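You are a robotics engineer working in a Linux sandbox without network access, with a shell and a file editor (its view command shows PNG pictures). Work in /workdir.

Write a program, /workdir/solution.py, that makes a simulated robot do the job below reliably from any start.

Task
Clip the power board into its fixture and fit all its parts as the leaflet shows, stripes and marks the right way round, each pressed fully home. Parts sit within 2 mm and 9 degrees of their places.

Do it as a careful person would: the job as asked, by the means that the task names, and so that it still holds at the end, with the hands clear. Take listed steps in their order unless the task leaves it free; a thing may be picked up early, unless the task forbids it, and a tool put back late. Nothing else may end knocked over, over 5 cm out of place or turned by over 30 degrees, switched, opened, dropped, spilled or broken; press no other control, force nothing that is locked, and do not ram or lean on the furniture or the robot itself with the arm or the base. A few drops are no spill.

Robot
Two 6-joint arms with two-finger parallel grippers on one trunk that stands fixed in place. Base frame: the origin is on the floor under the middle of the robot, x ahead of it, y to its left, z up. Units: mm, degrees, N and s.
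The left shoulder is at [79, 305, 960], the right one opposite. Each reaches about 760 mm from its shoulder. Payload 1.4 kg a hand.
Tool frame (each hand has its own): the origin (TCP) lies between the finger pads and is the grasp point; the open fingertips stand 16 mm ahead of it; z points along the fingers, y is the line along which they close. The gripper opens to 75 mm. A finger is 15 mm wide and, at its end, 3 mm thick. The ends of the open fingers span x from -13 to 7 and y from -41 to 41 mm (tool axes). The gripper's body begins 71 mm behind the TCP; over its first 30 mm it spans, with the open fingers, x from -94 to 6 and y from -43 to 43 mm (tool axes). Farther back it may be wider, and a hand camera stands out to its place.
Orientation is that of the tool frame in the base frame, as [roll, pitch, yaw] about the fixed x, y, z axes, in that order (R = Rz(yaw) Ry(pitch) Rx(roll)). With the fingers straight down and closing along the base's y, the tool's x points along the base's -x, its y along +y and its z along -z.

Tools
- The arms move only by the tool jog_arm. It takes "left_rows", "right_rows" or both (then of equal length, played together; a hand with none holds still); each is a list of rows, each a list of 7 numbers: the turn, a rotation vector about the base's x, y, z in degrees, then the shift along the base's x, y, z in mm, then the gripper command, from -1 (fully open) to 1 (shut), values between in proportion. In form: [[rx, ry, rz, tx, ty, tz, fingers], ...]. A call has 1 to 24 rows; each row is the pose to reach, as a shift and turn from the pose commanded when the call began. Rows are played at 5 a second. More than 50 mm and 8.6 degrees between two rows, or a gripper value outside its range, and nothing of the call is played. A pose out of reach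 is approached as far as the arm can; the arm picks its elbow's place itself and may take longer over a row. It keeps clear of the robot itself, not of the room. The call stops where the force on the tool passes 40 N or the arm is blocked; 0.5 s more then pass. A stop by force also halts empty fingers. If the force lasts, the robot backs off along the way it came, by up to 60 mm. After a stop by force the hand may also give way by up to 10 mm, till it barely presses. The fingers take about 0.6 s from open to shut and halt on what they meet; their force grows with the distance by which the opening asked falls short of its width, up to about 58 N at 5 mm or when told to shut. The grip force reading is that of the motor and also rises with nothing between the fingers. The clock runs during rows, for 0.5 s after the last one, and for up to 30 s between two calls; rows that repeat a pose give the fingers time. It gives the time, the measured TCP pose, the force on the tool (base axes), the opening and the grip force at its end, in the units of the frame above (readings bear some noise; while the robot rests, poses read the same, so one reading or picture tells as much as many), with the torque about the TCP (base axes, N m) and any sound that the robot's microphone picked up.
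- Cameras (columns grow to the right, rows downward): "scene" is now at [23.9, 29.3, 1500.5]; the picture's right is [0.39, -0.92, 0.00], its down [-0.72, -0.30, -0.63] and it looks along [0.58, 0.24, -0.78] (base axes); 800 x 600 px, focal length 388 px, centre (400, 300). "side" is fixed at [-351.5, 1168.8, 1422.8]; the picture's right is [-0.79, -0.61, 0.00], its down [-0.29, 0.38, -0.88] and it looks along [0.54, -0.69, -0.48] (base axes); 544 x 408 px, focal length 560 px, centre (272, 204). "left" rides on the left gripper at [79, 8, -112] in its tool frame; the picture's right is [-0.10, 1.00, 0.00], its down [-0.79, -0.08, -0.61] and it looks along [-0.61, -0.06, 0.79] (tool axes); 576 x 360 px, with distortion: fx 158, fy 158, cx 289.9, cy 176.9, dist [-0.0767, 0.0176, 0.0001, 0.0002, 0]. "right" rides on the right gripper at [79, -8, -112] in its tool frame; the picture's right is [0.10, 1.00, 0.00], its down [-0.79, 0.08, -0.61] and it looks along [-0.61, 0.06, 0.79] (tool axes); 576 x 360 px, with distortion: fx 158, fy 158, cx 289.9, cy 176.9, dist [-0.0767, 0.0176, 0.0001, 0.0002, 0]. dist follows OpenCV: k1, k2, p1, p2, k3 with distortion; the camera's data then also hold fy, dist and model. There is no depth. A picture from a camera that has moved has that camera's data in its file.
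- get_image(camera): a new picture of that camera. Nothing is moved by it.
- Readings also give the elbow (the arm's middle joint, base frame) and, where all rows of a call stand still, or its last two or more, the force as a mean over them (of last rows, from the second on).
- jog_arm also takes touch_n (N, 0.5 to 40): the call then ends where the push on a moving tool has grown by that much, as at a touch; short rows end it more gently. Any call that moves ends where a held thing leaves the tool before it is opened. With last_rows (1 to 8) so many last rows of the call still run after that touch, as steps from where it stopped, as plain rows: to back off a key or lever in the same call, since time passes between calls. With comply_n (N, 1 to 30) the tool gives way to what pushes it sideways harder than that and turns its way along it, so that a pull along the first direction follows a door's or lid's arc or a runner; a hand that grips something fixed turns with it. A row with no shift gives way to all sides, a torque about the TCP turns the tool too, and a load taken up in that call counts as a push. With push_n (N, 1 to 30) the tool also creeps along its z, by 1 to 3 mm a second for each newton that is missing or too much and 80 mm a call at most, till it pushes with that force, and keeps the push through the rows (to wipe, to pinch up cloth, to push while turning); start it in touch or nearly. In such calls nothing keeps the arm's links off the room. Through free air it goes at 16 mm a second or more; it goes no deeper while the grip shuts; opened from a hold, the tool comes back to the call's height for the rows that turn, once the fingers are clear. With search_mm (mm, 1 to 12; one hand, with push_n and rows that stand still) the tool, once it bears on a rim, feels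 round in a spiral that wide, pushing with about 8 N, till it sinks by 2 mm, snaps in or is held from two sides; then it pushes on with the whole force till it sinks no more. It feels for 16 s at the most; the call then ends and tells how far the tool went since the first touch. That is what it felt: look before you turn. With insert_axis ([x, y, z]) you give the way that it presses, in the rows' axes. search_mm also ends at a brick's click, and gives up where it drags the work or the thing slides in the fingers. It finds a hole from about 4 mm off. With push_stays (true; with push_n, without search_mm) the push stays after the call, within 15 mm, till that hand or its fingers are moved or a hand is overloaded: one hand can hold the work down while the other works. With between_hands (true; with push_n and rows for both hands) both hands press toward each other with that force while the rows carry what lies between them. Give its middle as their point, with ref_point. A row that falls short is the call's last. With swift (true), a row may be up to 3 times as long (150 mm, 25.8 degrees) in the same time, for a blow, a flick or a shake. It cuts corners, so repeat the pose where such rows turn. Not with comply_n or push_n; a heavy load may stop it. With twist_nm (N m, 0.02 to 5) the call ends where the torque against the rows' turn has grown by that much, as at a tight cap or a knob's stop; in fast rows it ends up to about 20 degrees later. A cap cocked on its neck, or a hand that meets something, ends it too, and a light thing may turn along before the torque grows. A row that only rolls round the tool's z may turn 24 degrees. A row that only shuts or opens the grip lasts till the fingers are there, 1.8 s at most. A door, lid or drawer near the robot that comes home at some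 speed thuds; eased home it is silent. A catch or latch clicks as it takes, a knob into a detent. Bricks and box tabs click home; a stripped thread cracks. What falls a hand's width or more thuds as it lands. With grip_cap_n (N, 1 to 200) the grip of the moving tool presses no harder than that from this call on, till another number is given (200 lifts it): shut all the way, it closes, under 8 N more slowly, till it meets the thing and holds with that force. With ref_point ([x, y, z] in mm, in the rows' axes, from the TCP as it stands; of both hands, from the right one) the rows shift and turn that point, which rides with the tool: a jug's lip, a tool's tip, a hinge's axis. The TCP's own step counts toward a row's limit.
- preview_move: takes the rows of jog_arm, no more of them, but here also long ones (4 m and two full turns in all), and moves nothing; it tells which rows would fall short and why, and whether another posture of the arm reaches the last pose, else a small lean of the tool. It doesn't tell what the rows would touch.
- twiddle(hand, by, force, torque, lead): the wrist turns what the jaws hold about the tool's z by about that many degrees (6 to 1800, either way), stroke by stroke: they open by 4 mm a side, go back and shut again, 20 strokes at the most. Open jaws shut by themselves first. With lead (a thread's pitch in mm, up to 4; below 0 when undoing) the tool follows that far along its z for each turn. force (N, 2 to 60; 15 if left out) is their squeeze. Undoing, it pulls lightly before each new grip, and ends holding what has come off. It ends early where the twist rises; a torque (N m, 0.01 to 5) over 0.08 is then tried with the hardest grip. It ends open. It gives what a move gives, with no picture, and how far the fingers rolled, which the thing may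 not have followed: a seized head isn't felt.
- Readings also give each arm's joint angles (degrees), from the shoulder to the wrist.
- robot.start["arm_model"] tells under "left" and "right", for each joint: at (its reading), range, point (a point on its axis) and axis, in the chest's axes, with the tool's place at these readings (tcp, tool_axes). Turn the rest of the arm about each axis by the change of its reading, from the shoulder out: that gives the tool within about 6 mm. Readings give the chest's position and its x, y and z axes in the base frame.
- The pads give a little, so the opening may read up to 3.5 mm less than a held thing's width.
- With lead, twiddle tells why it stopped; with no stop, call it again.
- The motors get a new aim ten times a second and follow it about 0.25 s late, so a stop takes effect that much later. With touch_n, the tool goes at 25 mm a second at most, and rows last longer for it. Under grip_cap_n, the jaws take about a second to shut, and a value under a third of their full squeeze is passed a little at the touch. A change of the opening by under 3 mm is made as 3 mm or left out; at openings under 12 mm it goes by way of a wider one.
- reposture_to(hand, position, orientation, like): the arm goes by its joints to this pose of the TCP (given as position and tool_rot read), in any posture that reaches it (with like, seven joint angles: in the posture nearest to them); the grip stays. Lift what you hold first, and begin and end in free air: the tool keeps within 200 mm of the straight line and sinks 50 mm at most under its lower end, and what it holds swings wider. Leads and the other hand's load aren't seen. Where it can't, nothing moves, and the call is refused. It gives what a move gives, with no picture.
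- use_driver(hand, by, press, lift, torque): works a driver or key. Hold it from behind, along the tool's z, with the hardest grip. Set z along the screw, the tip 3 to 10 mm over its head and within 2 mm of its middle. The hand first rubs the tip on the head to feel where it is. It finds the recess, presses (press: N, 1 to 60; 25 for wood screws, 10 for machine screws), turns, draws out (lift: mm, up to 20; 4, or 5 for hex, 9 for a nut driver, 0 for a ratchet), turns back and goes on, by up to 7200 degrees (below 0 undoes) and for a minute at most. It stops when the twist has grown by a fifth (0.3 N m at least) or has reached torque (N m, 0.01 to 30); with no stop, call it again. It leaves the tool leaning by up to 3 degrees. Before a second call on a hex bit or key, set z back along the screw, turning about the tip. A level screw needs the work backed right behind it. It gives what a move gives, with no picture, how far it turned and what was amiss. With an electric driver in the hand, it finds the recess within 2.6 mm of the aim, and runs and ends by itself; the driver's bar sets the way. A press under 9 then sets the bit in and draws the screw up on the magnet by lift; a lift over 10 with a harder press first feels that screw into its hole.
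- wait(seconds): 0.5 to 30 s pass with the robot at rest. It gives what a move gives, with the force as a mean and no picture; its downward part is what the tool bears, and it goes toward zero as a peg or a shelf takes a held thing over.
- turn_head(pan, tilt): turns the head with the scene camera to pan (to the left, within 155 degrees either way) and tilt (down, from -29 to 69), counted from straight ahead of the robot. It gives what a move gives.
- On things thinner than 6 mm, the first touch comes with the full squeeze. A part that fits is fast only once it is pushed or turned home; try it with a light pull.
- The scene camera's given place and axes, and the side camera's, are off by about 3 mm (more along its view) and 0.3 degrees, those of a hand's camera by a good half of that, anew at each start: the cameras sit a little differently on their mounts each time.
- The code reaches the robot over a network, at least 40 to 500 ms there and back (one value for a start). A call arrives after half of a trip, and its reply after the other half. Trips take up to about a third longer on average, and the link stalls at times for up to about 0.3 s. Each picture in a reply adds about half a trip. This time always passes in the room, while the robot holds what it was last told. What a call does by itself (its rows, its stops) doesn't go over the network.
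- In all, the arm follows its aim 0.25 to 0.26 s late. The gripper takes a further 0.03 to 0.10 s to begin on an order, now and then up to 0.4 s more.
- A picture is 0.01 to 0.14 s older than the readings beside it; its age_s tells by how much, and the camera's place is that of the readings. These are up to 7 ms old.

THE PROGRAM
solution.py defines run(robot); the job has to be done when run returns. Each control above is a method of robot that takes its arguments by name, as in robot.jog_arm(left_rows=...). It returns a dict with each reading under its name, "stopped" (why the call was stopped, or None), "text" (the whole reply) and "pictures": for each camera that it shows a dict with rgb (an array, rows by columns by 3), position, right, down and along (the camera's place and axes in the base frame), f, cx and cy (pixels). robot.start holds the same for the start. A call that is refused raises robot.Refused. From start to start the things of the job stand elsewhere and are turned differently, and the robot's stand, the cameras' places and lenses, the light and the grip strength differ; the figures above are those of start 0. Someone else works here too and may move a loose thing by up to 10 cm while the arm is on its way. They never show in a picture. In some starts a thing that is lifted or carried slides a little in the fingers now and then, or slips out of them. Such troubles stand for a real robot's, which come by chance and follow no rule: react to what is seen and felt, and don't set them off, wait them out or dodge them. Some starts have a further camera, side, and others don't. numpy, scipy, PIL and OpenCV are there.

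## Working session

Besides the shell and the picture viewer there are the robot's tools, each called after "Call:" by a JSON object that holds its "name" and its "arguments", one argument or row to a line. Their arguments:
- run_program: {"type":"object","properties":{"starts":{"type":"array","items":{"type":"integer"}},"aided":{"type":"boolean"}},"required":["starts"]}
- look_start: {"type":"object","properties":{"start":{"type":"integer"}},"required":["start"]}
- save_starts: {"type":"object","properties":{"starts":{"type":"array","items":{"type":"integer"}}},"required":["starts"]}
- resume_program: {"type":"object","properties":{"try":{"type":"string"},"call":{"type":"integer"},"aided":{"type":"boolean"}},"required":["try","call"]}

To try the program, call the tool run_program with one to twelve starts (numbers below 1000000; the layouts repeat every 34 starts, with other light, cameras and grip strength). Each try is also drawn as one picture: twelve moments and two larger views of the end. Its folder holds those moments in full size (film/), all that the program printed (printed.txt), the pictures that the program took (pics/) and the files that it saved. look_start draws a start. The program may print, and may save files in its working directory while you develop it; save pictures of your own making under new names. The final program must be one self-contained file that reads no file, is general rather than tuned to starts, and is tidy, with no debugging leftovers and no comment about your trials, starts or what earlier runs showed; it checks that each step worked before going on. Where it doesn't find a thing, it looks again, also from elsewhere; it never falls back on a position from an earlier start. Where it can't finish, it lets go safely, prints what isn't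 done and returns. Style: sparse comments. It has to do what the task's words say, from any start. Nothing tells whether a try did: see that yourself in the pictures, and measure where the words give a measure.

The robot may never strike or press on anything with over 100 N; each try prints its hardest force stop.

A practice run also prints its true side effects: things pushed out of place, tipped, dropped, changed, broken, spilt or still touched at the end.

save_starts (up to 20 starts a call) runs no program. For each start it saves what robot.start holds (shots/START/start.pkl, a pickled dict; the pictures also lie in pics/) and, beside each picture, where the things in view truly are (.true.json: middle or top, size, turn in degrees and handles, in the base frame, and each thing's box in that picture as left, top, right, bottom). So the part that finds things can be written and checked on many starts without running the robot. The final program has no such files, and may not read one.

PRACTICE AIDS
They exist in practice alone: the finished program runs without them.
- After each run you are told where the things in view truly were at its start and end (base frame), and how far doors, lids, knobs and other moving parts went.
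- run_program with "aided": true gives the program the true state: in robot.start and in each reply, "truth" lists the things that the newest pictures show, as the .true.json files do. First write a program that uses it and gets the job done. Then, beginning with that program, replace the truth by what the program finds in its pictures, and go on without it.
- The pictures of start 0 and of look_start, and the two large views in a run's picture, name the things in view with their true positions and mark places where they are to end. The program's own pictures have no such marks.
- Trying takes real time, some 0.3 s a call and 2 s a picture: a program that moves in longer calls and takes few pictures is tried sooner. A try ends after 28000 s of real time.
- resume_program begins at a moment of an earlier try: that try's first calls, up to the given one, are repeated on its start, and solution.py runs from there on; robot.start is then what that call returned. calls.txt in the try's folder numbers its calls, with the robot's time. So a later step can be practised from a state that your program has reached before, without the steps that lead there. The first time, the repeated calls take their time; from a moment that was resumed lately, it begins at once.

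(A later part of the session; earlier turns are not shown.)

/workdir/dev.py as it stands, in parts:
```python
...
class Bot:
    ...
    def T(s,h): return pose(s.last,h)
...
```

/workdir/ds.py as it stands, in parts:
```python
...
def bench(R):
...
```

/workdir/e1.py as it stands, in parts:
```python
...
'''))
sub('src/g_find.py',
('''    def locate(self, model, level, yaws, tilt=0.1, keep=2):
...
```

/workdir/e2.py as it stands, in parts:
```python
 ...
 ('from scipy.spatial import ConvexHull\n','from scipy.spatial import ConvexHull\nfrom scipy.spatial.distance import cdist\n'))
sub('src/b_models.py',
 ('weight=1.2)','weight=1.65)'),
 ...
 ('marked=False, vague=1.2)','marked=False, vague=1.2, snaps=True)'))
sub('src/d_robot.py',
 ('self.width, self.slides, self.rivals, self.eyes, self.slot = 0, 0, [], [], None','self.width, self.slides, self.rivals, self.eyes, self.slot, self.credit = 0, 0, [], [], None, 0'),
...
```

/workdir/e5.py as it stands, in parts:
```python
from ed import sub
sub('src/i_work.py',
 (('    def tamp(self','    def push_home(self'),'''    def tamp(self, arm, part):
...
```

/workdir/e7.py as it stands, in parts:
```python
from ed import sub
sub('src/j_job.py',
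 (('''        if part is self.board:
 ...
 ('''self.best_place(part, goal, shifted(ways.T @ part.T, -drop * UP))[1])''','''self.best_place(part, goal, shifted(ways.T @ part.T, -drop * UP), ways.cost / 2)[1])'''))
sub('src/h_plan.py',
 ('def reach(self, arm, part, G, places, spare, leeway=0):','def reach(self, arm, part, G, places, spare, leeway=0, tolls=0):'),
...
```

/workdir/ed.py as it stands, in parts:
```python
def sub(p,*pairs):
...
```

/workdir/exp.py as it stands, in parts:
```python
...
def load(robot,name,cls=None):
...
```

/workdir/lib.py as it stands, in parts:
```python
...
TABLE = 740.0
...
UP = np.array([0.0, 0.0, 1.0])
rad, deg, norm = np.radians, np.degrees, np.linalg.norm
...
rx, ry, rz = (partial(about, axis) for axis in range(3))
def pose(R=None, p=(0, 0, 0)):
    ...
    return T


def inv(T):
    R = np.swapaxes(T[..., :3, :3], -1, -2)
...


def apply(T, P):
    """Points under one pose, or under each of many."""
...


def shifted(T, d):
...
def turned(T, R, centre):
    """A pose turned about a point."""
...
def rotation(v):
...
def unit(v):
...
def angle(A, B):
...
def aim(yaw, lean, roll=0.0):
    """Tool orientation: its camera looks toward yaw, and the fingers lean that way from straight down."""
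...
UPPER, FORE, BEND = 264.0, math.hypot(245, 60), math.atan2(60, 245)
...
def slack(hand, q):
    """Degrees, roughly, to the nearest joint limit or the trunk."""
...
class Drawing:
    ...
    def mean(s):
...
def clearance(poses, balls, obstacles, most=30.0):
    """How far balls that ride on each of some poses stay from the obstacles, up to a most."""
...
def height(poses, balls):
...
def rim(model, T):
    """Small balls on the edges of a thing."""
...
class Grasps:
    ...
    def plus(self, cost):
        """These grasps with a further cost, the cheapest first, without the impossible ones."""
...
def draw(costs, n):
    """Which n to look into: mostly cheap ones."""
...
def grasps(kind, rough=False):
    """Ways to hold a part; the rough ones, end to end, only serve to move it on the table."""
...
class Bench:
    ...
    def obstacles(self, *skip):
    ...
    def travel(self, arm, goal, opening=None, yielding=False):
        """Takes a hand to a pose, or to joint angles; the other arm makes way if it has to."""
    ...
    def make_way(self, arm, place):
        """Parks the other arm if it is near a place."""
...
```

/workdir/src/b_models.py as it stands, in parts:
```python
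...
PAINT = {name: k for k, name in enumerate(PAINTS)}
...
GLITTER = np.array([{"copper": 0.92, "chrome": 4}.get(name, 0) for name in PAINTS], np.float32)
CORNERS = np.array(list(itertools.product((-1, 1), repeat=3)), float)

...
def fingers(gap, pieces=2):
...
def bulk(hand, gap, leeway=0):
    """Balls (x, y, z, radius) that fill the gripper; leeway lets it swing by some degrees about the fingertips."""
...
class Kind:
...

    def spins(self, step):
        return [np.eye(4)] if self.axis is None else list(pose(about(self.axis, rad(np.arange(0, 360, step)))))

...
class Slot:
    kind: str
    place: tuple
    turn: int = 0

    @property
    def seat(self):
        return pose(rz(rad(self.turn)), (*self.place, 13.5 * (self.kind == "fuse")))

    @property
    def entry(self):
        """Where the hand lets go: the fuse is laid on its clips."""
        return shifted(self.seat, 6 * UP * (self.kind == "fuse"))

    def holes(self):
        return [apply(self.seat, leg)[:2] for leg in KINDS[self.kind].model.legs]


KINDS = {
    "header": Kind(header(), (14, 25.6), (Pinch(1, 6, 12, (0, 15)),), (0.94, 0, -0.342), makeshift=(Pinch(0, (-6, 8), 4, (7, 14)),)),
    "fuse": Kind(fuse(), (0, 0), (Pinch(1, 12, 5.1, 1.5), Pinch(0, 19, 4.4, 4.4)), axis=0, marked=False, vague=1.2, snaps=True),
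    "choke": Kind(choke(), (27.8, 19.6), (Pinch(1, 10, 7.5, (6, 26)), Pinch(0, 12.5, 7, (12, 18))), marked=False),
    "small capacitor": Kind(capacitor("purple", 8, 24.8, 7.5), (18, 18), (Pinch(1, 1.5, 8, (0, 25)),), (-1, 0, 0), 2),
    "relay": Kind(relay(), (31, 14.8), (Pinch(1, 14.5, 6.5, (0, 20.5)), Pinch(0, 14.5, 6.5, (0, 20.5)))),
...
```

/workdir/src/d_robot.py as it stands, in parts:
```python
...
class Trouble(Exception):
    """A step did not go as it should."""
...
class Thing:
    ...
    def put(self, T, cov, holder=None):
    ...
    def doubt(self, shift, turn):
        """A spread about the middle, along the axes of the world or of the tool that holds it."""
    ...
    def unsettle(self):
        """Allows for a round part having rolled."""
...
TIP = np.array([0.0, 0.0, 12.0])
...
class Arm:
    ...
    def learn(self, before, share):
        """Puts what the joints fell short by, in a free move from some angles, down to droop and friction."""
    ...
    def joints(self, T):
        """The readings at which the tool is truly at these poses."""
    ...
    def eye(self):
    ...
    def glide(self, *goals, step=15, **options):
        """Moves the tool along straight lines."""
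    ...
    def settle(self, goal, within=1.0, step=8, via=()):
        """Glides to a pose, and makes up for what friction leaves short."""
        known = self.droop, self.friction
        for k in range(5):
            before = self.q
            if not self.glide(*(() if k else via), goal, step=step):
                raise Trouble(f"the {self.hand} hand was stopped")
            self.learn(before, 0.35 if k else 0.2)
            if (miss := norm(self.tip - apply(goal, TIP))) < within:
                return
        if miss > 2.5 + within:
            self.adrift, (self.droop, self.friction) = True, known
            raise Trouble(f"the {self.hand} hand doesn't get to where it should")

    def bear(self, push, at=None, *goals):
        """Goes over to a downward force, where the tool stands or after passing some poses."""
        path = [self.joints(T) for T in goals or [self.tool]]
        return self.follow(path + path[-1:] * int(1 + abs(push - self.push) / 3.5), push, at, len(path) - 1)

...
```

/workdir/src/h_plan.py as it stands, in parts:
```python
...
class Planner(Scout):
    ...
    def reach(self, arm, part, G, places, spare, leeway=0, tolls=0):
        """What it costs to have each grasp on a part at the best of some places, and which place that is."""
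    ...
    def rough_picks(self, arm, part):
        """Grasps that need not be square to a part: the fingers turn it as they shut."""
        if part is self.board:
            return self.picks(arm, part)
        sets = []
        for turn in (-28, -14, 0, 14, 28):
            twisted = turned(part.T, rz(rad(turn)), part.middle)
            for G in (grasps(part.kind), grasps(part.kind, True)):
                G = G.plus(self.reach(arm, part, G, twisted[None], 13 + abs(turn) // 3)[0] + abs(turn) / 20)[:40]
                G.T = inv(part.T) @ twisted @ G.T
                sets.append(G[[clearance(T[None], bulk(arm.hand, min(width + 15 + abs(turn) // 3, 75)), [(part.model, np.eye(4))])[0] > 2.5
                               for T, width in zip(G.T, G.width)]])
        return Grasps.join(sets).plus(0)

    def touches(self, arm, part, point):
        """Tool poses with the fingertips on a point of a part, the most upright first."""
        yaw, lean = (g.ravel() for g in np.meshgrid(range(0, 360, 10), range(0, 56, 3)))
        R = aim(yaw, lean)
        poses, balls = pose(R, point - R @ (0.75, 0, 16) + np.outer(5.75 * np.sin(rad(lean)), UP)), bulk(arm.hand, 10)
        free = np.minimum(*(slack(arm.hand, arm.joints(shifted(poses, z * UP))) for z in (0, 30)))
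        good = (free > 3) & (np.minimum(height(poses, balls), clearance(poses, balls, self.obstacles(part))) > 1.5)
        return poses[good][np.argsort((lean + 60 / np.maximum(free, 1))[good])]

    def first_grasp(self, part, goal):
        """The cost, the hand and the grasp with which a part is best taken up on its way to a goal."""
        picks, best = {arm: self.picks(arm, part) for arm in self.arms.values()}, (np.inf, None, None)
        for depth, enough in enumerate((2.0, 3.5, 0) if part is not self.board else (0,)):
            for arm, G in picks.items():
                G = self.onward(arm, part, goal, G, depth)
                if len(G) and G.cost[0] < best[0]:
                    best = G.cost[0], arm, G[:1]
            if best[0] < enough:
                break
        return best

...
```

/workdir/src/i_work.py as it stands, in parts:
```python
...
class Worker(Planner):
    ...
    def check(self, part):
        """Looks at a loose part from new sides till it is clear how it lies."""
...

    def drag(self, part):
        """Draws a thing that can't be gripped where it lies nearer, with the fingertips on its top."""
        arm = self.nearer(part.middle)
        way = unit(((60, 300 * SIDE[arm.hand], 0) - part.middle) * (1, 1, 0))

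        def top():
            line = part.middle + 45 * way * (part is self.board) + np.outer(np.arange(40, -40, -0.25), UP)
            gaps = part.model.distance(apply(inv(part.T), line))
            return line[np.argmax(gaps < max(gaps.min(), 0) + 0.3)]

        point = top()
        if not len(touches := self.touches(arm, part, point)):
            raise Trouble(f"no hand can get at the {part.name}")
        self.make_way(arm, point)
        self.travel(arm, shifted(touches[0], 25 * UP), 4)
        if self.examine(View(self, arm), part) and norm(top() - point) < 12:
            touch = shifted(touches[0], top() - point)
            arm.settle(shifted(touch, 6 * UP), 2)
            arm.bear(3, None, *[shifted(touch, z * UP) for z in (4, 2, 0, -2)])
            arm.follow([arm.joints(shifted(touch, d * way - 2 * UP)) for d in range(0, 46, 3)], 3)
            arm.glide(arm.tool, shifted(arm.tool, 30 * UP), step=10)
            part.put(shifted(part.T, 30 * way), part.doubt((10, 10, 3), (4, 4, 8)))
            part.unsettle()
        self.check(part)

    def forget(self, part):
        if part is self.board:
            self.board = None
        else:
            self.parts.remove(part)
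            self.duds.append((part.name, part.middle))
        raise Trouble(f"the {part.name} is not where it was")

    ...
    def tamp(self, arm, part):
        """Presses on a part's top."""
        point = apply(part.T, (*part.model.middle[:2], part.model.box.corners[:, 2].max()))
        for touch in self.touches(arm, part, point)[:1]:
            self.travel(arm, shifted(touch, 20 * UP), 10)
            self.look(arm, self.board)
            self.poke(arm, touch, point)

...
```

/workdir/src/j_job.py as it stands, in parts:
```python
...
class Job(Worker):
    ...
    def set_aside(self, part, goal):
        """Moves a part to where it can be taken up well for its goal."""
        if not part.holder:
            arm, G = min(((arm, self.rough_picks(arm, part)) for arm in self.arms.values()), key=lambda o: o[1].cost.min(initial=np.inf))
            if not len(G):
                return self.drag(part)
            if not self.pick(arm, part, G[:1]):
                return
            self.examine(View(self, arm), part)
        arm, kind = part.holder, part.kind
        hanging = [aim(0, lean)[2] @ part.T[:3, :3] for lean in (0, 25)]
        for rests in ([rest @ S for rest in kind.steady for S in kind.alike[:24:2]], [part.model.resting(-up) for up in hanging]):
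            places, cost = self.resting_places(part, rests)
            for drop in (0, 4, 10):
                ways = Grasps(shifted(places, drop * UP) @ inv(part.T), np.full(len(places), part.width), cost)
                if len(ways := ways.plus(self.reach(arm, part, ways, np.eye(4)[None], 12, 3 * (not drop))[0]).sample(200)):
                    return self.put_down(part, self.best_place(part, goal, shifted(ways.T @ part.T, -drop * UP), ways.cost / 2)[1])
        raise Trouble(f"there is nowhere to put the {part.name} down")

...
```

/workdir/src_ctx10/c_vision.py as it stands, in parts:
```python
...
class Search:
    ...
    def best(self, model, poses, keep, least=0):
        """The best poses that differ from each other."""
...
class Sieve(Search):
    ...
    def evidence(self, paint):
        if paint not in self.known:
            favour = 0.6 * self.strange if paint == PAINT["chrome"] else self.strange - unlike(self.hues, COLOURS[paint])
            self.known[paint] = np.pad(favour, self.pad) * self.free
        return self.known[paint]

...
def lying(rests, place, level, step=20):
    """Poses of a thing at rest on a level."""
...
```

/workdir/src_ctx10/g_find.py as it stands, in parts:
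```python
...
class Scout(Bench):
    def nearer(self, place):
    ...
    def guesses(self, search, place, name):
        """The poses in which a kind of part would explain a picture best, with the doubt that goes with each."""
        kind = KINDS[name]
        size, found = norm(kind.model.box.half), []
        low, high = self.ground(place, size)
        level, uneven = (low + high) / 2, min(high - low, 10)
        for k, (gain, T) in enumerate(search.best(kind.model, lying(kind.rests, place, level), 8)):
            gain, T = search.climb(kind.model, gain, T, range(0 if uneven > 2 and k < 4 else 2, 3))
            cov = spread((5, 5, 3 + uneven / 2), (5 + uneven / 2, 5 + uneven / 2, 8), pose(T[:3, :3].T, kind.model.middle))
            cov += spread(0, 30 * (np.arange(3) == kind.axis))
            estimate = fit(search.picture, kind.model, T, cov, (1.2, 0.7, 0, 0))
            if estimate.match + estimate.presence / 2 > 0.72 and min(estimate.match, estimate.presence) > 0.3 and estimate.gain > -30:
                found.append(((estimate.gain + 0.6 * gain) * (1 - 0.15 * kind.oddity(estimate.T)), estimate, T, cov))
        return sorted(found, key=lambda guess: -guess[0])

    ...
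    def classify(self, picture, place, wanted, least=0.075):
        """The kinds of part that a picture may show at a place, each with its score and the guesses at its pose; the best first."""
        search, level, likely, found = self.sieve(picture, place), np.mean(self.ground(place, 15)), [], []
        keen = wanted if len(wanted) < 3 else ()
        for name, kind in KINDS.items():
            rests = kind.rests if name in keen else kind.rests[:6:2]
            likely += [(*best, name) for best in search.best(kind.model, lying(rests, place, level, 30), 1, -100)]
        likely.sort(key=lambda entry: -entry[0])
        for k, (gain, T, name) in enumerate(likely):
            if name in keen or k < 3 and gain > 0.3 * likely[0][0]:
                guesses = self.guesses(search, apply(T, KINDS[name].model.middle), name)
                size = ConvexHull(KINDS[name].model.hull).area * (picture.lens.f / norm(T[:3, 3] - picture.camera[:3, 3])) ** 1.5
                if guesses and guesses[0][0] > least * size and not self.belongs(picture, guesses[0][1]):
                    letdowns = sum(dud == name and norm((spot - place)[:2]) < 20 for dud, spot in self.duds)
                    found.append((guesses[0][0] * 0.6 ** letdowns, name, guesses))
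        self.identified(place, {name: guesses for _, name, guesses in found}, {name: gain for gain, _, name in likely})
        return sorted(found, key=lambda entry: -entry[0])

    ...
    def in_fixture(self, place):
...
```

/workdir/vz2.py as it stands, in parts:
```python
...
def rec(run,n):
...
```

Call:
{"name": "run_program", "arguments": {
  "starts": [0,1,2,3,4,5,6,7],
  "aided": true
}}

```text
start 0: the program ran to its end; ended at 323 s after 212 calls; force stops 0; side effects: none; picture: runs/043_start0/film.png
truly, at the start (base frame, mm): power board middle [473.0, 584.0, 763.0], turned -154.0 degrees; signal header middle [611.0, 58.0, 746.0], turned -21.0 degrees; small capacitor middle [463.0, 198.0, 749.0], turned 99.0 degrees; small capacitor middle [657.0, -78.0, 748.0], turned 151.0 degrees; board relay middle [504.0, 203.0, 754.0], turned -111.0 degrees; board relay middle [394.0, -172.0, 753.0], turned -86.0 degrees; ring choke middle [261.0, 592.0, 758.0], turned -173.0 degrees; transformer middle [502.0, -254.0, 759.0], turned -86.0 degrees; three-way terminal middle [284.0, 354.0, 747.0], turned -124.0 degrees; four-way terminal middle [343.0, 62.0, 747.0], turned -125.0 degrees; large capacitor middle [221.0, 641.0, 752.0], turned 151.0 degrees; large capacitor middle [235.0, 473.0, 752.0], turned 72.0 degrees; finned regulator middle [671.0, 148.0, 751.0], turned -112.0 degrees; cartridge fuse middle [530.0, 198.0, 746.0], turned -50.0 degrees; narrow kitting plate middle [325.0, 504.0, 744.0], turned -79.0 degrees; front left swing clip middle [441.0, 327.0, 759.0], turned to 0.0 degrees (shut 0.0, open 90.0)
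truly, at the end (base frame, mm): power board middle [473.0, 584.0, 763.0], turned -154.0 degrees; signal header middle [611.0, 58.0, 746.0], turned -21.0 degrees; small capacitor middle [463.0, 198.0, 749.0], turned 99.0 degrees; small capacitor middle [657.0, -78.0, 748.0], turned 151.0 degrees; board relay middle [504.0, 203.0, 754.0], turned -111.0 degrees; board relay middle [394.0, -172.0, 753.0], turned -86.0 degrees; ring choke middle [261.0, 592.0, 758.0], turned -173.0 degrees; transformer middle [502.0, -254.0, 759.0], turned -86.0 degrees; three-way terminal middle [284.0, 354.0, 747.0], turned -124.0 degrees; four-way terminal middle [343.0, 62.0, 747.0], turned -125.0 degrees; large capacitor middle [221.0, 641.0, 752.0], turned 151.0 degrees; large capacitor middle [235.0, 473.0, 752.0], turned 72.0 degrees; finned regulator middle [671.0, 148.0, 751.0], turned -112.0 degrees; cartridge fuse middle [530.0, 198.0, 746.0], turned -50.0 degrees; board rest middle [518.0, 575.0, 748.0], turned -62.0 degrees; narrow kitting plate middle [325.0, 504.0, 744.0], turned -79.0 degrees
truly, parts that move: front left swing clip turns from 0 (shut) to 90 (open) degrees: 0 at the start, 0 to 0 on the way, 0 at the end; back left swing clip turns from 0 (shut) to 90 (open) degrees: 0 at the start, 0 to 0 on the way, 0 at the end

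start 1: the program ran to its end; ended at 369 s after 233 calls; force stops 0; side effects: none; picture: runs/043_start1/film.png
truly, at the start (base frame, mm): power board middle [641.0, 305.0, 763.0], turned 50.0 degrees; signal header middle [251.0, -128.0, 746.0], turned 116.0 degrees; small capacitor middle [327.0, -495.0, 748.0], turned 49.0 degrees; small capacitor middle [565.0, -225.0, 748.0], turned -29.0 degrees; board relay middle [522.0, -321.0, 753.0], turned 16.0 degrees; board relay middle [410.0, -136.0, 756.0], turned -145.0 degrees; ring choke middle [371.0, 81.0, 756.0], turned -137.0 degrees; transformer middle [321.0, -22.0, 759.0], turned -173.0 degrees; three-way terminal middle [633.0, -29.0, 747.0], turned -152.0 degrees; four-way terminal middle [507.0, -134.0, 749.0], turned -108.0 degrees; large capacitor middle [322.0, 125.0, 752.0], turned -65.0 degrees; large capacitor middle [463.0, -36.0, 754.0], turned 150.0 degrees; finned regulator middle [214.0, -460.0, 751.0], turned -119.0 degrees; cartridge fuse middle [194.0, -394.0, 745.0], turned -160.0 degrees; front right swing clip middle [413.0, -167.0, 759.0], turned to 0.0 degrees (shut 0.0, open 90.0); back right swing clip middle [475.0, -183.0, 759.0], turned to 0.0 degrees (shut 0.0, open 90.0)
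truly, at the end (base frame, mm): power board middle [641.0, 305.0, 763.0], turned 50.0 degrees; signal header middle [251.0, -128.0, 746.0], turned 116.0 degrees; small capacitor middle [327.0, -495.0, 748.0], turned 49.0 degrees; small capacitor middle [565.0, -225.0, 748.0], turned -29.0 degrees; board relay middle [522.0, -321.0, 753.0], turned 16.0 degrees; board relay middle [410.0, -136.0, 756.0], turned -145.0 degrees; ring choke middle [371.0, 81.0, 756.0], turned -137.0 degrees; transformer middle [321.0, -22.0, 759.0], turned -173.0 degrees; three-way terminal middle [633.0, -29.0, 747.0], turned -152.0 degrees; four-way terminal middle [507.0, -134.0, 749.0], turned -108.0 degrees; large capacitor middle [322.0, 125.0, 752.0], turned -65.0 degrees; large capacitor middle [463.0, -36.0, 754.0], turned 150.0 degrees; finned regulator middle [214.0, -460.0, 751.0], turned -119.0 degrees; cartridge fuse middle [194.0, -394.0, 745.0], turned -160.0 degrees; front left swing clip middle [466.0, 44.0, 759.0], turned to 0.0 degrees (shut 0.0, open 90.0); narrow kitting plate middle [437.0, 253.0, 744.0], turned -104.0 degrees
truly, parts that move: front right swing clip turns from 0 (shut) to 90 (open) degrees: 0 at the start, 0 to 0 on the way, 0 at the end; back right swing clip turns from 0 (shut) to 90 (open) degrees: 0 at the start, 0 to 0 on the way, 0 at the end; front left swing clip turns from 0 (shut) to 90 (open) degrees: 0 at the start, 0 to 0 on the way, 0 at the end

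start 2: the program ran to its end; ended at 291 s after 197 calls; force stops 0; side effects: none; picture: runs/043_start2/film.png
truly, at the start (base frame, mm): power board middle [473.0, 330.0, 767.0], turned 65.0 degrees; signal header middle [305.0, -77.0, 746.0], turned -134.0 degrees; small capacitor middle [694.0, -66.0, 748.0], turned -51.0 degrees; small capacitor middle [608.0, -194.0, 748.0], turned 1.0 degrees; board relay middle [412.0, -99.0, 753.0], turned -104.0 degrees; board relay middle [576.0, -382.0, 753.0], turned -93.0 degrees; ring choke middle [260.0, 61.0, 756.0], turned 105.0 degrees; transformer middle [337.0, -352.0, 759.0], turned -155.0 degrees; three-way terminal middle [224.0, 409.0, 747.0], turned 72.0 degrees; four-way terminal middle [573.0, 20.0, 747.0], turned 79.0 degrees; large capacitor middle [430.0, 102.0, 754.0], turned -80.0 degrees; large capacitor middle [243.0, 272.0, 752.0], turned 82.0 degrees; finned regulator middle [268.0, -275.0, 751.0], turned -75.0 degrees; cartridge fuse middle [347.0, 111.0, 761.0], turned -106.0 degrees; front left swing clip middle [401.0, 185.0, 759.0], turned to 0.0 degrees (shut 0.0, open 90.0); front right swing clip middle [408.0, -33.0, 759.0], turned to 0.0 degrees (shut 0.0, open 90.0)
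truly, at the end (base frame, mm): power board middle [473.0, 330.0, 767.0], turned 65.0 degrees; signal header middle [305.0, -77.0, 746.0], turned -134.0 degrees; small capacitor middle [694.0, -66.0, 748.0], turned -51.0 degrees; small capacitor middle [608.0, -194.0, 748.0], turned 1.0 degrees; board relay middle [412.0, -99.0, 753.0], turned -104.0 degrees; board relay middle [576.0, -382.0, 753.0], turned -93.0 degrees; ring choke middle [260.0, 61.0, 756.0], turned 105.0 degrees; transformer middle [337.0, -352.0, 759.0], turned -155.0 degrees; three-way terminal middle [224.0, 409.0, 747.0], turned 72.0 degrees; four-way terminal middle [573.0, 20.0, 747.0], turned 79.0 degrees; large capacitor middle [430.0, 102.0, 754.0], turned -80.0 degrees; large capacitor middle [243.0, 272.0, 752.0], turned 82.0 degrees; finned regulator middle [268.0, -275.0, 751.0], turned -75.0 degrees; cartridge fuse middle [347.0, 111.0, 761.0], turned -106.0 degrees; front right swing clip middle [408.0, -33.0, 759.0], turned to 0.0 degrees (shut 0.0, open 90.0); wide kitting plate middle [427.0, -224.0, 749.0], turned -88.0 degrees
truly, parts that move: front left swing clip turns from 0 (shut) to 90 (open) degrees: 0 at the start, 0 to 0 on the way, 0 at the end; front right swing clip turns from 0 (shut) to 90 (open) degrees: 0 at the start, 0 to 0 on the way, 0 at the end

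start 3: the program ran to its end; ended at 290 s after 208 calls; force stops 0; side effects: none; picture: runs/043_start3/film.png
truly, at the start (base frame, mm): power board middle [589.0, 427.0, 765.0], turned 32.0 degrees; signal header middle [287.0, -270.0, 746.0], turned 52.0 degrees; small capacitor middle [435.0, -20.0, 749.0], turned -1.0 degrees; small capacitor middle [565.0, -189.0, 748.0], turned -28.0 degrees; board relay middle [342.0, -17.0, 753.0], turned -155.0 degrees; board relay middle [296.0, 7.0, 753.0], turned -69.0 degrees; ring choke middle [362.0, 179.0, 756.0], turned -123.0 degrees; transformer middle [509.0, 22.0, 760.0], turned -133.0 degrees; three-way terminal middle [336.0, 513.0, 747.0], turned 170.0 degrees; four-way terminal middle [610.0, -257.0, 747.0], turned 53.0 degrees; large capacitor middle [553.0, 226.0, 752.0], turned -32.0 degrees; large capacitor middle [320.0, 254.0, 752.0], turned 11.0 degrees; finned regulator middle [252.0, -155.0, 751.0], turned -143.0 degrees; cartridge fuse middle [311.0, 142.0, 745.0], turned -15.0 degrees; front right swing clip middle [433.0, -65.0, 759.0], turned to 0.0 degrees (shut 0.0, open 90.0); back right swing clip middle [496.0, -73.0, 759.0], turned to 0.0 degrees (shut 0.0, open 90.0)
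truly, at the end (base frame, mm): power board middle [589.0, 427.0, 765.0], turned 32.0 degrees; signal header middle [287.0, -270.0, 746.0], turned 52.0 degrees; small capacitor middle [435.0, -20.0, 749.0], turned -1.0 degrees; small capacitor middle [565.0, -189.0, 748.0], turned -28.0 degrees; board relay middle [342.0, -17.0, 753.0], turned -155.0 degrees; board relay middle [296.0, 7.0, 753.0], turned -69.0 degrees; ring choke middle [362.0, 179.0, 756.0], turned -123.0 degrees; transformer middle [509.0, 22.0, 760.0], turned -133.0 degrees; three-way terminal middle [336.0, 513.0, 747.0], turned 170.0 degrees; four-way terminal middle [610.0, -257.0, 747.0], turned 53.0 degrees; large capacitor middle [553.0, 226.0, 752.0], turned -32.0 degrees; large capacitor middle [320.0, 254.0, 752.0], turned 11.0 degrees; finned regulator middle [252.0, -155.0, 751.0], turned -143.0 degrees; cartridge fuse middle [311.0, 142.0, 745.0], turned -15.0 degrees; front left swing clip middle [460.0, 152.0, 759.0], turned to 0.0 degrees (shut 0.0, open 90.0); back left swing clip middle [523.0, 144.0, 759.0], turned to 0.0 degrees (shut 0.0, open 90.0)
truly, parts that move: front right swing clip turns from 0 (shut) to 90 (open) degrees: 0 at the start, 0 to 0 on the way, 0 at the end; back right swing clip turns from 0 (shut) to 90 (open) degrees: 0 at the start, 0 to 0 on the way, 0 at the end; front left swing clip turns from 0 (shut) to 90 (open) degrees: 0 at the start, 0 to 0 on the way, 0 at the end; back left swing clip turns from 0 (shut) to 90 (open) degrees: 0 at the start, 0 to 0 on the way, 0 at the end

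start 4: the program ran to its end; ended at 385 s after 259 calls; force stops 0; side effects: none; picture: runs/043_start4/film.png
truly, at the start (base frame, mm): power board middle [605.0, 404.0, 766.0], turned -110.0 degrees; signal header middle [460.0, -381.0, 746.0], turned 174.0 degrees; small capacitor middle [443.0, -20.0, 749.0], turned 24.0 degrees; small capacitor middle [415.0, 34.0, 749.0], turned 60.0 degrees; board relay middle [199.0, -202.0, 753.0], turned -128.0 degrees; board relay middle [484.0, -227.0, 753.0], turned -66.0 degrees; ring choke middle [581.0, 189.0, 756.0], turned -68.0 degrees; transformer middle [359.0, -411.0, 759.0], turned 85.0 degrees; three-way terminal middle [299.0, 253.0, 747.0], turned -106.0 degrees; four-way terminal middle [217.0, -79.0, 747.0], turned -34.0 degrees; large capacitor middle [479.0, 225.0, 752.0], turned 23.0 degrees; large capacitor middle [465.0, 94.0, 754.0], turned 126.0 degrees; finned regulator middle [508.0, -148.0, 751.0], turned -59.0 degrees; cartridge fuse middle [407.0, -60.0, 757.0], turned -103.0 degrees; front right swing clip middle [375.0, -43.0, 759.0], turned to 0.0 degrees (shut 0.0, open 90.0); front left swing clip middle [423.0, 169.0, 759.0], turned to 0.0 degrees (shut 0.0, open 90.0)
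truly, at the end (base frame, mm): power board middle [605.0, 404.0, 766.0], turned -110.0 degrees; signal header middle [460.0, -381.0, 746.0], turned 174.0 degrees; small capacitor middle [443.0, -20.0, 749.0], turned 24.0 degrees; small capacitor middle [415.0, 34.0, 749.0], turned 60.0 degrees; board relay middle [199.0, -202.0, 753.0], turned -128.0 degrees; board relay middle [484.0, -227.0, 753.0], turned -66.0 degrees; ring choke middle [581.0, 189.0, 756.0], turned -68.0 degrees; transformer middle [359.0, -411.0, 759.0], turned 85.0 degrees; three-way terminal middle [299.0, 253.0, 747.0], turned -106.0 degrees; four-way terminal middle [217.0, -79.0, 747.0], turned -34.0 degrees; large capacitor middle [479.0, 225.0, 752.0], turned 23.0 degrees; large capacitor middle [465.0, 94.0, 754.0], turned 126.0 degrees; finned regulator middle [508.0, -148.0, 751.0], turned -59.0 degrees; cartridge fuse middle [407.0, -60.0, 757.0], turned -103.0 degrees; front right swing clip middle [375.0, -43.0, 759.0], turned to 0.0 degrees (shut 0.0, open 90.0); back right swing clip middle [437.0, -57.0, 759.0], turned to 0.0 degrees (shut 0.0, open 90.0)
truly, parts that move: front right swing clip turns from 0 (shut) to 90 (open) degrees: 0 at the start, 0 to 0 on the way, 0 at the end; front left swing clip turns from 0 (shut) to 90 (open) degrees: 0 at the start, 0 to 0 on the way, 0 at the end; back right swing clip turns from 0 (shut) to 90 (open) degrees: 0 at the start, 0 to 0 on the way, 0 at the end

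start 5: the program ran to its end; ended at 301 s after 214 calls; force stops 0; side effects: none; picture: runs/043_start5/film.png
truly, at the start (base frame, mm): power board middle [619.0, 277.0, 767.0], turned -119.0 degrees; signal header middle [285.0, -306.0, 746.0], turned 33.0 degrees; small capacitor middle [321.0, -498.0, 748.0], turned 169.0 degrees; small capacitor middle [275.0, -216.0, 748.0], turned -94.0 degrees; board relay middle [427.0, -195.0, 753.0], turned 53.0 degrees; board relay middle [295.0, -81.0, 753.0], turned -129.0 degrees; ring choke middle [438.0, 152.0, 756.0], turned -124.0 degrees; transformer middle [319.0, -142.0, 759.0], turned 15.0 degrees; three-way terminal middle [299.0, 214.0, 747.0], turned -100.0 degrees; four-way terminal middle [252.0, -413.0, 747.0], turned 73.0 degrees; large capacitor middle [344.0, 109.0, 752.0], turned 158.0 degrees; large capacitor middle [426.0, -33.0, 754.0], turned 5.0 degrees; finned regulator middle [640.0, -94.0, 751.0], turned 173.0 degrees; cartridge fuse middle [340.0, 3.0, 745.0], turned -23.0 degrees; front right swing clip middle [429.0, -136.0, 759.0], turned to 0.0 degrees (shut 0.0, open 90.0); back right swing clip middle [492.0, -144.0, 759.0], turned to 0.0 degrees (shut 0.0, open 90.0)
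truly, at the end (base frame, mm): power board middle [619.0, 277.0, 767.0], turned -119.0 degrees; signal header middle [285.0, -306.0, 746.0], turned 33.0 degrees; small capacitor middle [321.0, -498.0, 748.0], turned 169.0 degrees; small capacitor middle [275.0, -216.0, 748.0], turned -94.0 degrees; board relay middle [427.0, -195.0, 753.0], turned 53.0 degrees; board relay middle [295.0, -81.0, 753.0], turned -129.0 degrees; ring choke middle [438.0, 152.0, 756.0], turned -124.0 degrees; transformer middle [319.0, -142.0, 759.0], turned 15.0 degrees; three-way terminal middle [299.0, 214.0, 747.0], turned -100.0 degrees; four-way terminal middle [252.0, -413.0, 747.0], turned 73.0 degrees; large capacitor middle [344.0, 109.0, 752.0], turned 158.0 degrees; large capacitor middle [426.0, -33.0, 754.0], turned 5.0 degrees; finned regulator middle [640.0, -94.0, 751.0], turned 173.0 degrees; cartridge fuse middle [340.0, 3.0, 745.0], turned -23.0 degrees; front left swing clip middle [454.0, 80.0, 759.0], turned to 0.0 degrees (shut 0.0, open 90.0); front right swing clip middle [429.0, -136.0, 759.0], turned to 0.0 degrees (shut 0.0, open 90.0)
truly, parts that move: front right swing clip turns from 0 (shut) to 90 (open) degrees: 0 at the start, 0 to 0 on the way, 0 at the end; back right swing clip turns from 0 (shut) to 90 (open) degrees: 0 at the start, 0 to 0 on the way, 0 at the end; front left swing clip turns from 0 (shut) to 90 (open) degrees: 0 at the start, 0 to 0 on the way, 0 at the end

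start 6: the program ran to its end; ended at 329 s after 229 calls; force stops 0; side effects: none; picture: runs/043_start6/film.png
truly, at the start (base frame, mm): power board middle [561.0, 343.0, 766.0], turned 91.0 degrees; signal header middle [368.0, -201.0, 746.0], turned 106.0 degrees; small capacitor middle [562.0, -204.0, 748.0], turned -50.0 degrees; small capacitor middle [526.0, -120.0, 749.0], turned -27.0 degrees; board relay middle [532.0, -49.0, 754.0], turned 175.0 degrees; board relay middle [639.0, -75.0, 753.0], turned 165.0 degrees; ring choke middle [315.0, 112.0, 756.0], turned 139.0 degrees; transformer middle [673.0, -147.0, 759.0], turned 50.0 degrees; three-way terminal middle [525.0, 138.0, 747.0], turned -14.0 degrees; four-way terminal middle [405.0, -337.0, 747.0], turned -40.0 degrees; large capacitor middle [623.0, 46.0, 752.0], turned -118.0 degrees; large capacitor middle [376.0, -110.0, 752.0], turned -156.0 degrees; finned regulator middle [570.0, -121.0, 754.0], turned 102.0 degrees; cartridge fuse middle [531.0, -7.0, 746.0], turned -7.0 degrees; narrow kitting plate middle [379.0, 239.0, 744.0], turned -84.0 degrees; front right swing clip middle [500.0, -164.0, 759.0], turned to 0.0 degrees (shut 0.0, open 90.0)
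truly, at the end (base frame, mm): power board middle [561.0, 343.0, 766.0], turned 91.0 degrees; signal header middle [368.0, -201.0, 746.0], turned 106.0 degrees; small capacitor middle [562.0, -204.0, 748.0], turned -50.0 degrees; small capacitor middle [526.0, -120.0, 749.0], turned -27.0 degrees; board relay middle [532.0, -49.0, 754.0], turned 175.0 degrees; board relay middle [639.0, -75.0, 753.0], turned 165.0 degrees; ring choke middle [315.0, 112.0, 756.0], turned 139.0 degrees; transformer middle [673.0, -147.0, 759.0], turned 50.0 degrees; three-way terminal middle [525.0, 138.0, 747.0], turned -14.0 degrees; four-way terminal middle [405.0, -337.0, 747.0], turned -40.0 degrees; large capacitor middle [623.0, 46.0, 752.0], turned -118.0 degrees; large capacitor middle [376.0, -110.0, 752.0], turned -156.0 degrees; finned regulator middle [570.0, -121.0, 754.0], turned 102.0 degrees; cartridge fuse middle [531.0, -7.0, 746.0], turned -7.0 degrees; front right swing clip middle [500.0, -164.0, 759.0], turned to 0.0 degrees (shut 0.0, open 90.0); back right swing clip middle [564.0, -157.0, 759.0], turned to 0.0 degrees (shut 0.0, open 90.0)
truly, parts that move: front right swing clip turns from 0 (shut) to 90 (open) degrees: 0 at the start, 0 to 0 on the way, 0 at the end; back right swing clip turns from 0 (shut) to 90 (open) degrees: 0 at the start, 0 to 0 on the way, 0 at the end

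start 7: the program ran to its end; ended at 337 s after 222 calls; force stops 0; side effects: none; picture: runs/043_start7/film.png
truly, at the start (base frame, mm): power board middle [637.0, 318.0, 767.0], turned -96.0 degrees; signal header middle [509.0, -159.0, 746.0], turned 50.0 degrees; small capacitor middle [304.0, 9.0, 748.0], turned -88.0 degrees; small capacitor middle [310.0, -42.0, 748.0], turned -95.0 degrees; board relay middle [626.0, -321.0, 753.0], turned 119.0 degrees; board relay middle [479.0, -36.0, 754.0], turned -144.0 degrees; ring choke middle [337.0, -17.0, 756.0], turned 96.0 degrees; transformer middle [607.0, -198.0, 759.0], turned -127.0 degrees; three-way terminal middle [512.0, 496.0, 747.0], turned 146.0 degrees; four-way terminal middle [387.0, -448.0, 747.0], turned -150.0 degrees; large capacitor middle [338.0, 449.0, 752.0], turned -3.0 degrees; large capacitor middle [342.0, 153.0, 752.0], turned -102.0 degrees; finned regulator middle [297.0, -233.0, 751.0], turned 178.0 degrees; cartridge fuse middle [330.0, -114.0, 745.0], turned -176.0 degrees; front left swing clip middle [450.0, 107.0, 759.0], turned to 0.0 degrees (shut 0.0, open 90.0); front right swing clip middle [447.0, -111.0, 759.0], turned to 0.0 degrees (shut 0.0, open 90.0)
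truly, at the end (base frame, mm): power board middle [637.0, 318.0, 767.0], turned -96.0 degrees; signal header middle [509.0, -159.0, 746.0], turned 50.0 degrees; small capacitor middle [304.0, 9.0, 748.0], turned -88.0 degrees; small capacitor middle [310.0, -42.0, 748.0], turned -95.0 degrees; board relay middle [626.0, -321.0, 753.0], turned 119.0 degrees; board relay middle [479.0, -36.0, 754.0], turned -144.0 degrees; ring choke middle [337.0, -17.0, 756.0], turned 96.0 degrees; transformer middle [607.0, -198.0, 759.0], turned -127.0 degrees; three-way terminal middle [512.0, 496.0, 747.0], turned 146.0 degrees; four-way terminal middle [387.0, -448.0, 747.0], turned -150.0 degrees; large capacitor middle [338.0, 449.0, 752.0], turned -3.0 degrees; large capacitor middle [342.0, 153.0, 752.0], turned -102.0 degrees; finned regulator middle [297.0, -233.0, 751.0], turned 178.0 degrees; cartridge fuse middle [330.0, -114.0, 745.0], turned -176.0 degrees; front left swing clip middle [450.0, 107.0, 759.0], turned to 0.0 degrees (shut 0.0, open 90.0); front right swing clip middle [447.0, -111.0, 759.0], turned to 0.0 degrees (shut 0.0, open 90.0)
truly, parts that move: front left swing clip turns from 0 (shut) to 90 (open) degrees: 0 at the start, 0 to 0 on the way, 0 at the end; front right swing clip turns from 0 (shut) to 90 (open) degrees: 0 at the start, 0 to 0 on the way, 0 at the end
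```

```bash
cd /workdir && cat > t80.py <<'E'
from exp import *
import glob
np.set_printoptions(precision=2,suppress=True)
O=[];R=[]
for f in glob.glob('runs/043*/out.pkl'):
    o,r=pickle.load(open(f,'rb'));O+=o;R+=[r]
for v in range(4):
    A=[o for o in O if o[0]==v]
    for i in (2,3):
        M=[o[i] for o in A];print(v,i,'first',np.percentile([m[0] for m in M],(50,90)),'later',np.percentile(sum([m[1:] for m in M],[]),(50,90)),'n',np.bincount([len(m) for m in M],minlength=7)[1:],'final>3.7',sum(m[-1]>3.7 for m in M))
X=[];Y=[]
for r in R:
    x=[];y=[]
    for v,before,q,order,way,droop,fr in r:
        mv=deg(q-before)
        if (np.abs(mv[1:4])>.35).all(): y.append(deg(order-q)[1:4]);x.append([*np.sign(mv[1:4]),1,deg(q[2])])
    X+=x;Y+=y
X,Y=np.array(X),np.array(Y)
for a,b in ((28,45),(45,60),(60,90),(90,180)):
    m=(X[:,4]>a)&(X[:,4]<=b);C=np.linalg.lstsq(X[m,:4],Y[m],rcond=None)[0];E=Y[m]-X[m,:4]@C;print(a,b,m.sum(),C.T.ravel(),E.std(0),np.linalg.svd(E)[2][0],np.linalg.svd(E)[1]/m.sum()**.5)
E
python t80.py
```

```text
0 2 first [2.27 4.12] later [2.3  4.29] n [24 16  7  3  3  3] final>3.7 0
0 3 first [2.23 4.62] later [2.03 4.18] n [ 9 12  4 10  4 17] final>3.7 2
1 2 first [2.27 5.1 ] later [2.35 4.38] n [21 13  7  8  0  7] final>3.7 1
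1 3 first [1.96 4.54] later [1.79 3.56] n [16  9  3  9  5 14] final>3.7 1
2 2 first [2.45 4.74] later [2.98 7.6 ] n [23  7  8  4  4 10] final>3.7 3
2 3 first [2.31 4.71] later [2.23 5.25] n [10  8  7  6  4 21] final>3.7 8
3 2 first [2.38 5.01] later [1.74 4.36] n [22 19  9  5  1  0] final>3.7 0
3 3 first [1.91 3.5 ] later [1.83 4.7 ] n [11 18  6  6  6  9] final>3.7 3
28 45 371 [ 0.87 -0.02 -0.05 -0.2   0.08  0.29  0.07  0.09 -0.08  0.01  0.19 -0.14] [0.44 0.84 0.54] [ 0.36 -0.81  0.47] [1.03 0.29 0.22]
45 60 544 [ 0.97  0.04  0.04 -0.15  0.03  0.28 -0.06  0.02 -0.07  0.07  0.32 -0.07] [0.29 0.58 0.45] [-0.3   0.78 -0.55] [0.73 0.26 0.18]
60 90 43 [ 0.37 -0.37 -0.05 -0.16 -0.25  0.25 -0.02 -0.14 -0.01  0.01  0.31 -0.02] [0.26 0.5  0.29] [-0.39  0.81 -0.44] [0.61 0.14 0.09]
90 180 0 [0. 0. 0. 0. 0. 0. 0. 0. 0. 0. 0. 0.] [nan nan nan] [1. 0. 0.] []
numpy/_core/_methods.py:222: RuntimeWarning: Degrees of freedom <= 0 for slice
  ret = _var(a, axis=axis, dtype=dtype, out=out, ddof=ddof,
numpy/_core/_methods.py:180: RuntimeWarning: invalid value encountered in divide
  arrmean = um.true_divide(arrmean, div, out=arrmean,
numpy/_core/_methods.py:211: RuntimeWarning: invalid value encountered in divide
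  ret = um.true_divide(
```

```bash
cd /workdir && cat > t81.py <<'E'
from exp import *
import glob
np.set_printoptions(precision=2,suppress=True)
fr=np.array([.23,.93,.3,.28,.41,.34]);N=np.array([-.35,.8,-.48])
for f in sorted(glob.glob('runs/043*/out.pkl')):
    o,r=pickle.load(open(f,'rb'));h='right' if int(f.split('start')[1][0])%2 else 'left'
    E=[]
    for v,before,q,order,way,droop,_ in r:
        e=deg(order-q)-fr*way;b=q[2]-BEND;k=rad(1)*264*252*math.sin(b)/math.sqrt(264**2+252**2+2*264*252*math.cos(b))
        E.append((v,e[1:4]@N*.8*k,deg(q-before)[2]*k,deg(order[2]),k))
    E=np.array(E);d=np.diff(E[:,3])*E[1:,4]
    print(f[5:16],E[:,1].mean().round(2),[E[E[:,0]==v,1].std().round(2) for v in range(4)],[np.corrcoef(E[k:,1],E[:-k,1])[0,1].round(2) for k in (1,2,5)],np.corrcoef(E[1:,1][abs(d)<4],d[abs(d)<4])[0,1].round(2))
print(E[20:70,1]);print(d[19:69])
E
python t81.py
```

```text
043_start0/ 0.36 [np.float64(0.59), np.float64(0.52), np.float64(0.65), np.float64(0.55)] [np.float64(0.08), np.float64(-0.02), np.float64(-0.09)] 0.12
043_start1/ 0.14 [np.float64(0.5), np.float64(0.55), np.float64(0.64), np.float64(0.67)] [np.float64(0.22), np.float64(0.01), np.float64(-0.03)] 0.17
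043_start2/ -0.07 [np.float64(0.57), np.float64(0.65), np.float64(0.6), np.float64(0.6)] [np.float64(0.1), np.float64(-0.04), np.float64(0.02)] 0.14
043_start3/ 0.57 [np.float64(0.77), np.float64(0.71), np.float64(0.75), np.float64(0.78)] [np.float64(0.36), np.float64(0.21), np.float64(0.03)] 0.14
043_start4/ 0.35 [np.float64(1.08), np.float64(0.97), np.float64(1.07), np.float64(1.03)] [np.float64(0.42), np.float64(0.28), np.float64(-0.0)] 0.07
043_start5/ -0.47 [np.float64(0.56), np.float64(0.51), np.float64(0.7), np.float64(0.58)] [np.float64(0.2), np.float64(0.06), np.float64(0.13)] -0.03
043_start6/ 0.24 [np.float64(0.75), np.float64(0.68), np.float64(0.79), np.float64(0.64)] [np.float64(0.35), np.float64(0.21), np.float64(0.14)] 0.07
043_start7/ -0.0 [np.float64(0.67), np.float64(0.52), np.float64(0.54), np.float64(0.69)] [np.float64(0.22), np.float64(0.11), np.float64(-0.03)] 0.17
[ 0.46 -0.02 -1.11  0.23  0.56  0.12 -0.55  0.06  0.12  0.49  0.81 -0.58 -0.54 -0.86  0.    0.76  0.23  0.65  0.05 -0.85  0.82 -0.08  0.65  0.    0.4   0.16 -0.03  0.04  0.61 -0.7  -0.06 -0.09  1.34
 -0.03  0.51  0.06 -0.35  1.37 -0.17  0.5   0.5  -0.29 -0.33  0.22 -0.41  0.15 -0.21 -0.63  0.09  0.91]
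[  0.04   1.96   8.04   3.17   3.53   0.05   1.47  -1.19  -0.05  -0.15  -8.01   5.4   -1.1    2.97  -1.18  -0.08   1.13  34.57 -28.63   5.99  -0.96   0.94   2.     0.05  -0.89   0.86   0.06  -1.07
   3.02  -8.57   4.96   0.03   1.61  42.01 -19.19   6.3    0.05   2.1   -0.03  -1.5    1.53   0.17  -1.61   9.14 -19.82   6.25   2.07  -0.08  -0.18   0.13]
```

```bash
cd /workdir
cat > e8.py <<'E'
from ed import sub
sub('src/d_robot.py',(('''        for k in range(5):
            before = self.q''','''    def bear('''),'''        for k in range(10):
            before = self.q
            if not self.glide(*(() if k else via), goal, step=step):
                raise Trouble(f"the {self.hand} hand was stopped")
            self.learn(before, 0.3 if k else 0.2)
            if norm(self.tip - apply(goal, TIP)) < within + min(0.1 * k * k, 2.5):
                return
        self.adrift, (self.droop, self.friction) = True, known
        raise Trouble(f"the {self.hand} hand doesn't get to where it should")

'''))
sub('src/c_vision.py',('''            self.known[paint] = np.pad(favour, self.pad) * self.free''','''            self.known[paint] = np.pad(favour.clip(-0.15 if paint in SHINY else -1), self.pad) * self.free'''))
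sub('src/b_models.py',('''CORNERS = np.array(list(itertools''','''SHINY = PAINT["alloy"], PAINT["shade"]
CORNERS = np.array(list(itertools'''))
sub('src/g_find.py',('''search.best(kind.model, lying(kind.rests, place, level), 8))''','''search.best(kind.model, lying(kind.rests, place, level), 8, -500 * kind.shiny))'''),
('''level, 30), 1, -100)]''','''level, 30), 1, -100 - 400 * kind.shiny)]'''),
('''            if name in keen or k < 3 and gain > 0.3 * likely[0][0]:''','''            if name in keen or k < 3 and gain > 0.3 * likely[0][0] or name in wanted and KINDS[name].shiny:'''))
sub('src/b_models.py',('''    def spins(self, step):''','''    @property
    def shiny(self):
        return self.model.solids[0].paint in SHINY

    def spins(self, step):'''))
sub('src/h_plan.py',(('''        sets = []
        for turn in (-28''','''                G.T = inv(part.T)'''),'''        top = max([*part.T[:3, :3].T, *-part.T[:3, :3].T], key=lambda axis: axis[2])
        sets, tilts = [], [np.eye(3)] + [rotation(np.cross(top, UP))] * (part.kind.axis is None and int(top[2] < 0.99))
        for turn, tilt in itertools.product((-28, -14, 0, 14, 28), tilts):
            twisted = turned(part.T, rz(rad(turn)) @ tilt, part.middle)
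            for G in (grasps(part.kind), grasps(part.kind, True)):
                G = G.plus(self.reach(arm, part, G, twisted[None], 13 + abs(turn) // 3)[0] + angle(twisted, part.T) / 20)[:40]
'''),
(('''    def touches(self''','''    def first_grasp('''),'''    def touches(self, arm, point, part=None):
        """Tool poses with the fingertips at a point, which may be on a part; the most upright first."""
        yaw, lean = (g.ravel() for g in np.meshgrid(range(0, 360, 10), range(0, 62, 3)))
        R = aim(yaw, lean)
        poses, balls = pose(R, point - R @ (0.75, 0, 16) + np.outer(5.75 * np.sin(rad(lean)), UP)), bulk(arm.hand, 10)
        free = np.minimum(*(slack(arm.hand, arm.joints(shifted(poses, z * UP))) for z in (0, 30)))
        good = (free > 3) & (np.minimum(height(poses, balls), clearance(poses, balls, self.obstacles(part))) > 1.5)
        return poses[good][np.argsort((lean + 60 / np.maximum(free, 1))[good])]

    def shoves(self, arm, part):
        """Ways to push a part along, each with the tool pose to begin at; those toward the arm and toward more room first."""
        hull, home = apply(part.T, part.model.hull) - part.middle, unit((450, 0, TABLE) - part.middle) * (1 - 2 * self.in_fixture(part.middle))
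        ways = rz(rad(np.arange(0, 360, 20)))[:, :, 0]
        room = clearance(pose(None, 22 * ways + 6 * UP) @ part.T, rim(part.model, np.eye(4)), self.obstacles(part), 15.0)
        for way in ways[draw(-ways @ home - room / 5, len(ways))]:
            for touch in self.touches(arm, part.middle + ((hull @ way).min() - 13) * way + (hull[:, 2].min() + 4) * UP)[:1]:
                if slack(arm.hand, arm.joints(shifted(touch, 30 * way))) > 2:
                    yield way, touch

'''))
sub('src/h_plan.py',('''        hull, home = apply(part.T, part.model.hull) - part.middle, unit((450, 0, TABLE) - part.middle) * (1 - 2 * self.in_fixture(part.middle))''',
'''        hull, home = apply(part.T, part.model.hull) - part.middle, unit(self.fixture.middle - part.middle)'''),('those toward the arm and','those toward the fixture and'))
sub('src/i_work.py',(('''    def drag(self''','''    def forget('''),'''    def shove(self, part):
        """Pushes a thing that can't be gripped where it lies a little way, with the shut fingers."""
        arm = self.nearer(part.middle)
        for way, touch in self.shoves(arm, part):
            self.make_way(arm, part.middle)
            self.travel(arm, shifted(touch, 30 * UP), 4)
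            arm.settle(touch, 2)
            arm.glide(*[shifted(touch, d * way + z * UP) for d, z in ((30, 0), (24, 2), (24, 30))], step=5)
            part.put(shifted(part.T, 22 * way), part.doubt((8, 8, 3), (4, 4, 15)))
            part.unsettle()
            return self.check(part)
        raise Trouble(f"no hand can get at the {part.name}")

'''),('self.touches(arm, part, point)[:1]','self.touches(arm, point, part)[:1]'))
sub('src/j_job.py',('self.drag(part)','self.shove(part)'))
E
python e8.py && python build.py && python t76.py 2>&1 | grep -v '^-\?[0-9]* \[np' ; cat > t82.py <<'E'
from ds import *
for a in sys.argv[1:]:
    R,n=a.split(':');b=bench('runs/'+R);P,d=rec(R,int(n));b.identified=lambda *a:None;t=time.process_time()
    print(a,[(int(s),k,g[0][1].T[:3,3]) for s,k,g in b.classify(P,d['place'],list(KINDS),.13)],round(time.process_time()-t,1))
E
python t82.py 042_start13:17 042_start13:18 042_start13:29 042_start13:30 042_start8:76 042_start8:77 042_start8:87 042_start8:88
```

```text
83 [ 711.5 -149.8  746.2] [[-0.1, -0.94, -0.34], [0.34, -0.35, 0.87], [-0.94, -0.03, 0.35]] [('regulator', array([665.7, -98.3, 749.4]))] [37.3]
139 [2.9 2.9 2.9 2.9 3. ] [20 20 20 20 20]
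[ 0.7  0.3 -0.7] [-0.4  0.9  0. ] [11.6 76.8 40.8 14.7 -6.9 -4.6] [1.6]
[ 0.7  0.3 -0.7] [-0.4  0.9  0. ] [11.4 72.  52.   5.2 -7.4 -4.3] [4.4]
[ 0.7  0.3 -0.7] [-0.4  0.9  0. ] [11.6 75.4 44.3 11.4 -7.1 -4.5] [2.6]
90 [ 714.5 -148.6  746.3] [[-0.14, -0.89, -0.44], [0.3, -0.46, 0.83], [-0.94, -0.02, 0.33]] [('regulator', array([665.7, -98.3, 749.4]))] [33.9]
119 [2.9 3.  3.  3.  3. ] [20 20 20 20 20]
[ 0.7  0.4 -0.7] [-0.5  0.9  0. ] [ 10.3  74.5  46.6   9.1 -13.3  -9.8] [4.6]
[ 0.6  0.3 -0.7] [-0.5  0.9  0. ] [ 10.6  78.5  37.5  15.9 -12.8 -10. ] [2.8]
[ 0.7  0.4 -0.7] [-0.5  0.9  0. ] [ 10.2  73.9  48.1   7.8 -13.4  -9.7] [4.6]
106 [ 720.1 -144.   746.3] [[-0.0, -0.88, -0.48], [-0.03, -0.48, 0.88], [-1.0, 0.02, -0.03]] [('regulator', array([665.7, -98.3, 749.4]))] [29.3]
97 [1.9 2.  2.  2.  2.2] [20 20 20 20 20]
[ 0.7  0.3 -0.7] [-0.5  0.9 -0. ] [ 11.   77.2  41.3  11.4 -12.4 -11.7] [3.2]
[ 0.7  0.3 -0.7] [-0.5  0.9 -0. ] [ 10.9  75.4  45.1   9.1 -12.6 -11.7] [3.4]
[ 0.7  0.3 -0.7] [-0.5  0.9 -0. ] [ 11.1  77.9  38.9  14.1 -12.1 -11.8] [4.2]
042_start13:17 [(2855, 'regulator', array([ 527.3, -344.2,  751.6]))] 6.2
042_start13:18 [(2025, 'regulator', array([ 525.6, -339.4,  751. ]))] 4.1
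042_start13:29 [] 3.9
042_start13:30 [] 5.0
042_start8:76 [(992, 'regulator', array([741.9,  13. , 748.8]))] 3.8
042_start8:77 [(932, 'regulator', array([741.8,  12.9, 749. ]))] 3.7
042_start8:87 [(518, 'regulator', array([742.7,  12.9, 749.1]))] 2.7
042_start8:88 [(513, 'regulator', array([743.2,  12.8, 748.9]))] 2.8
```

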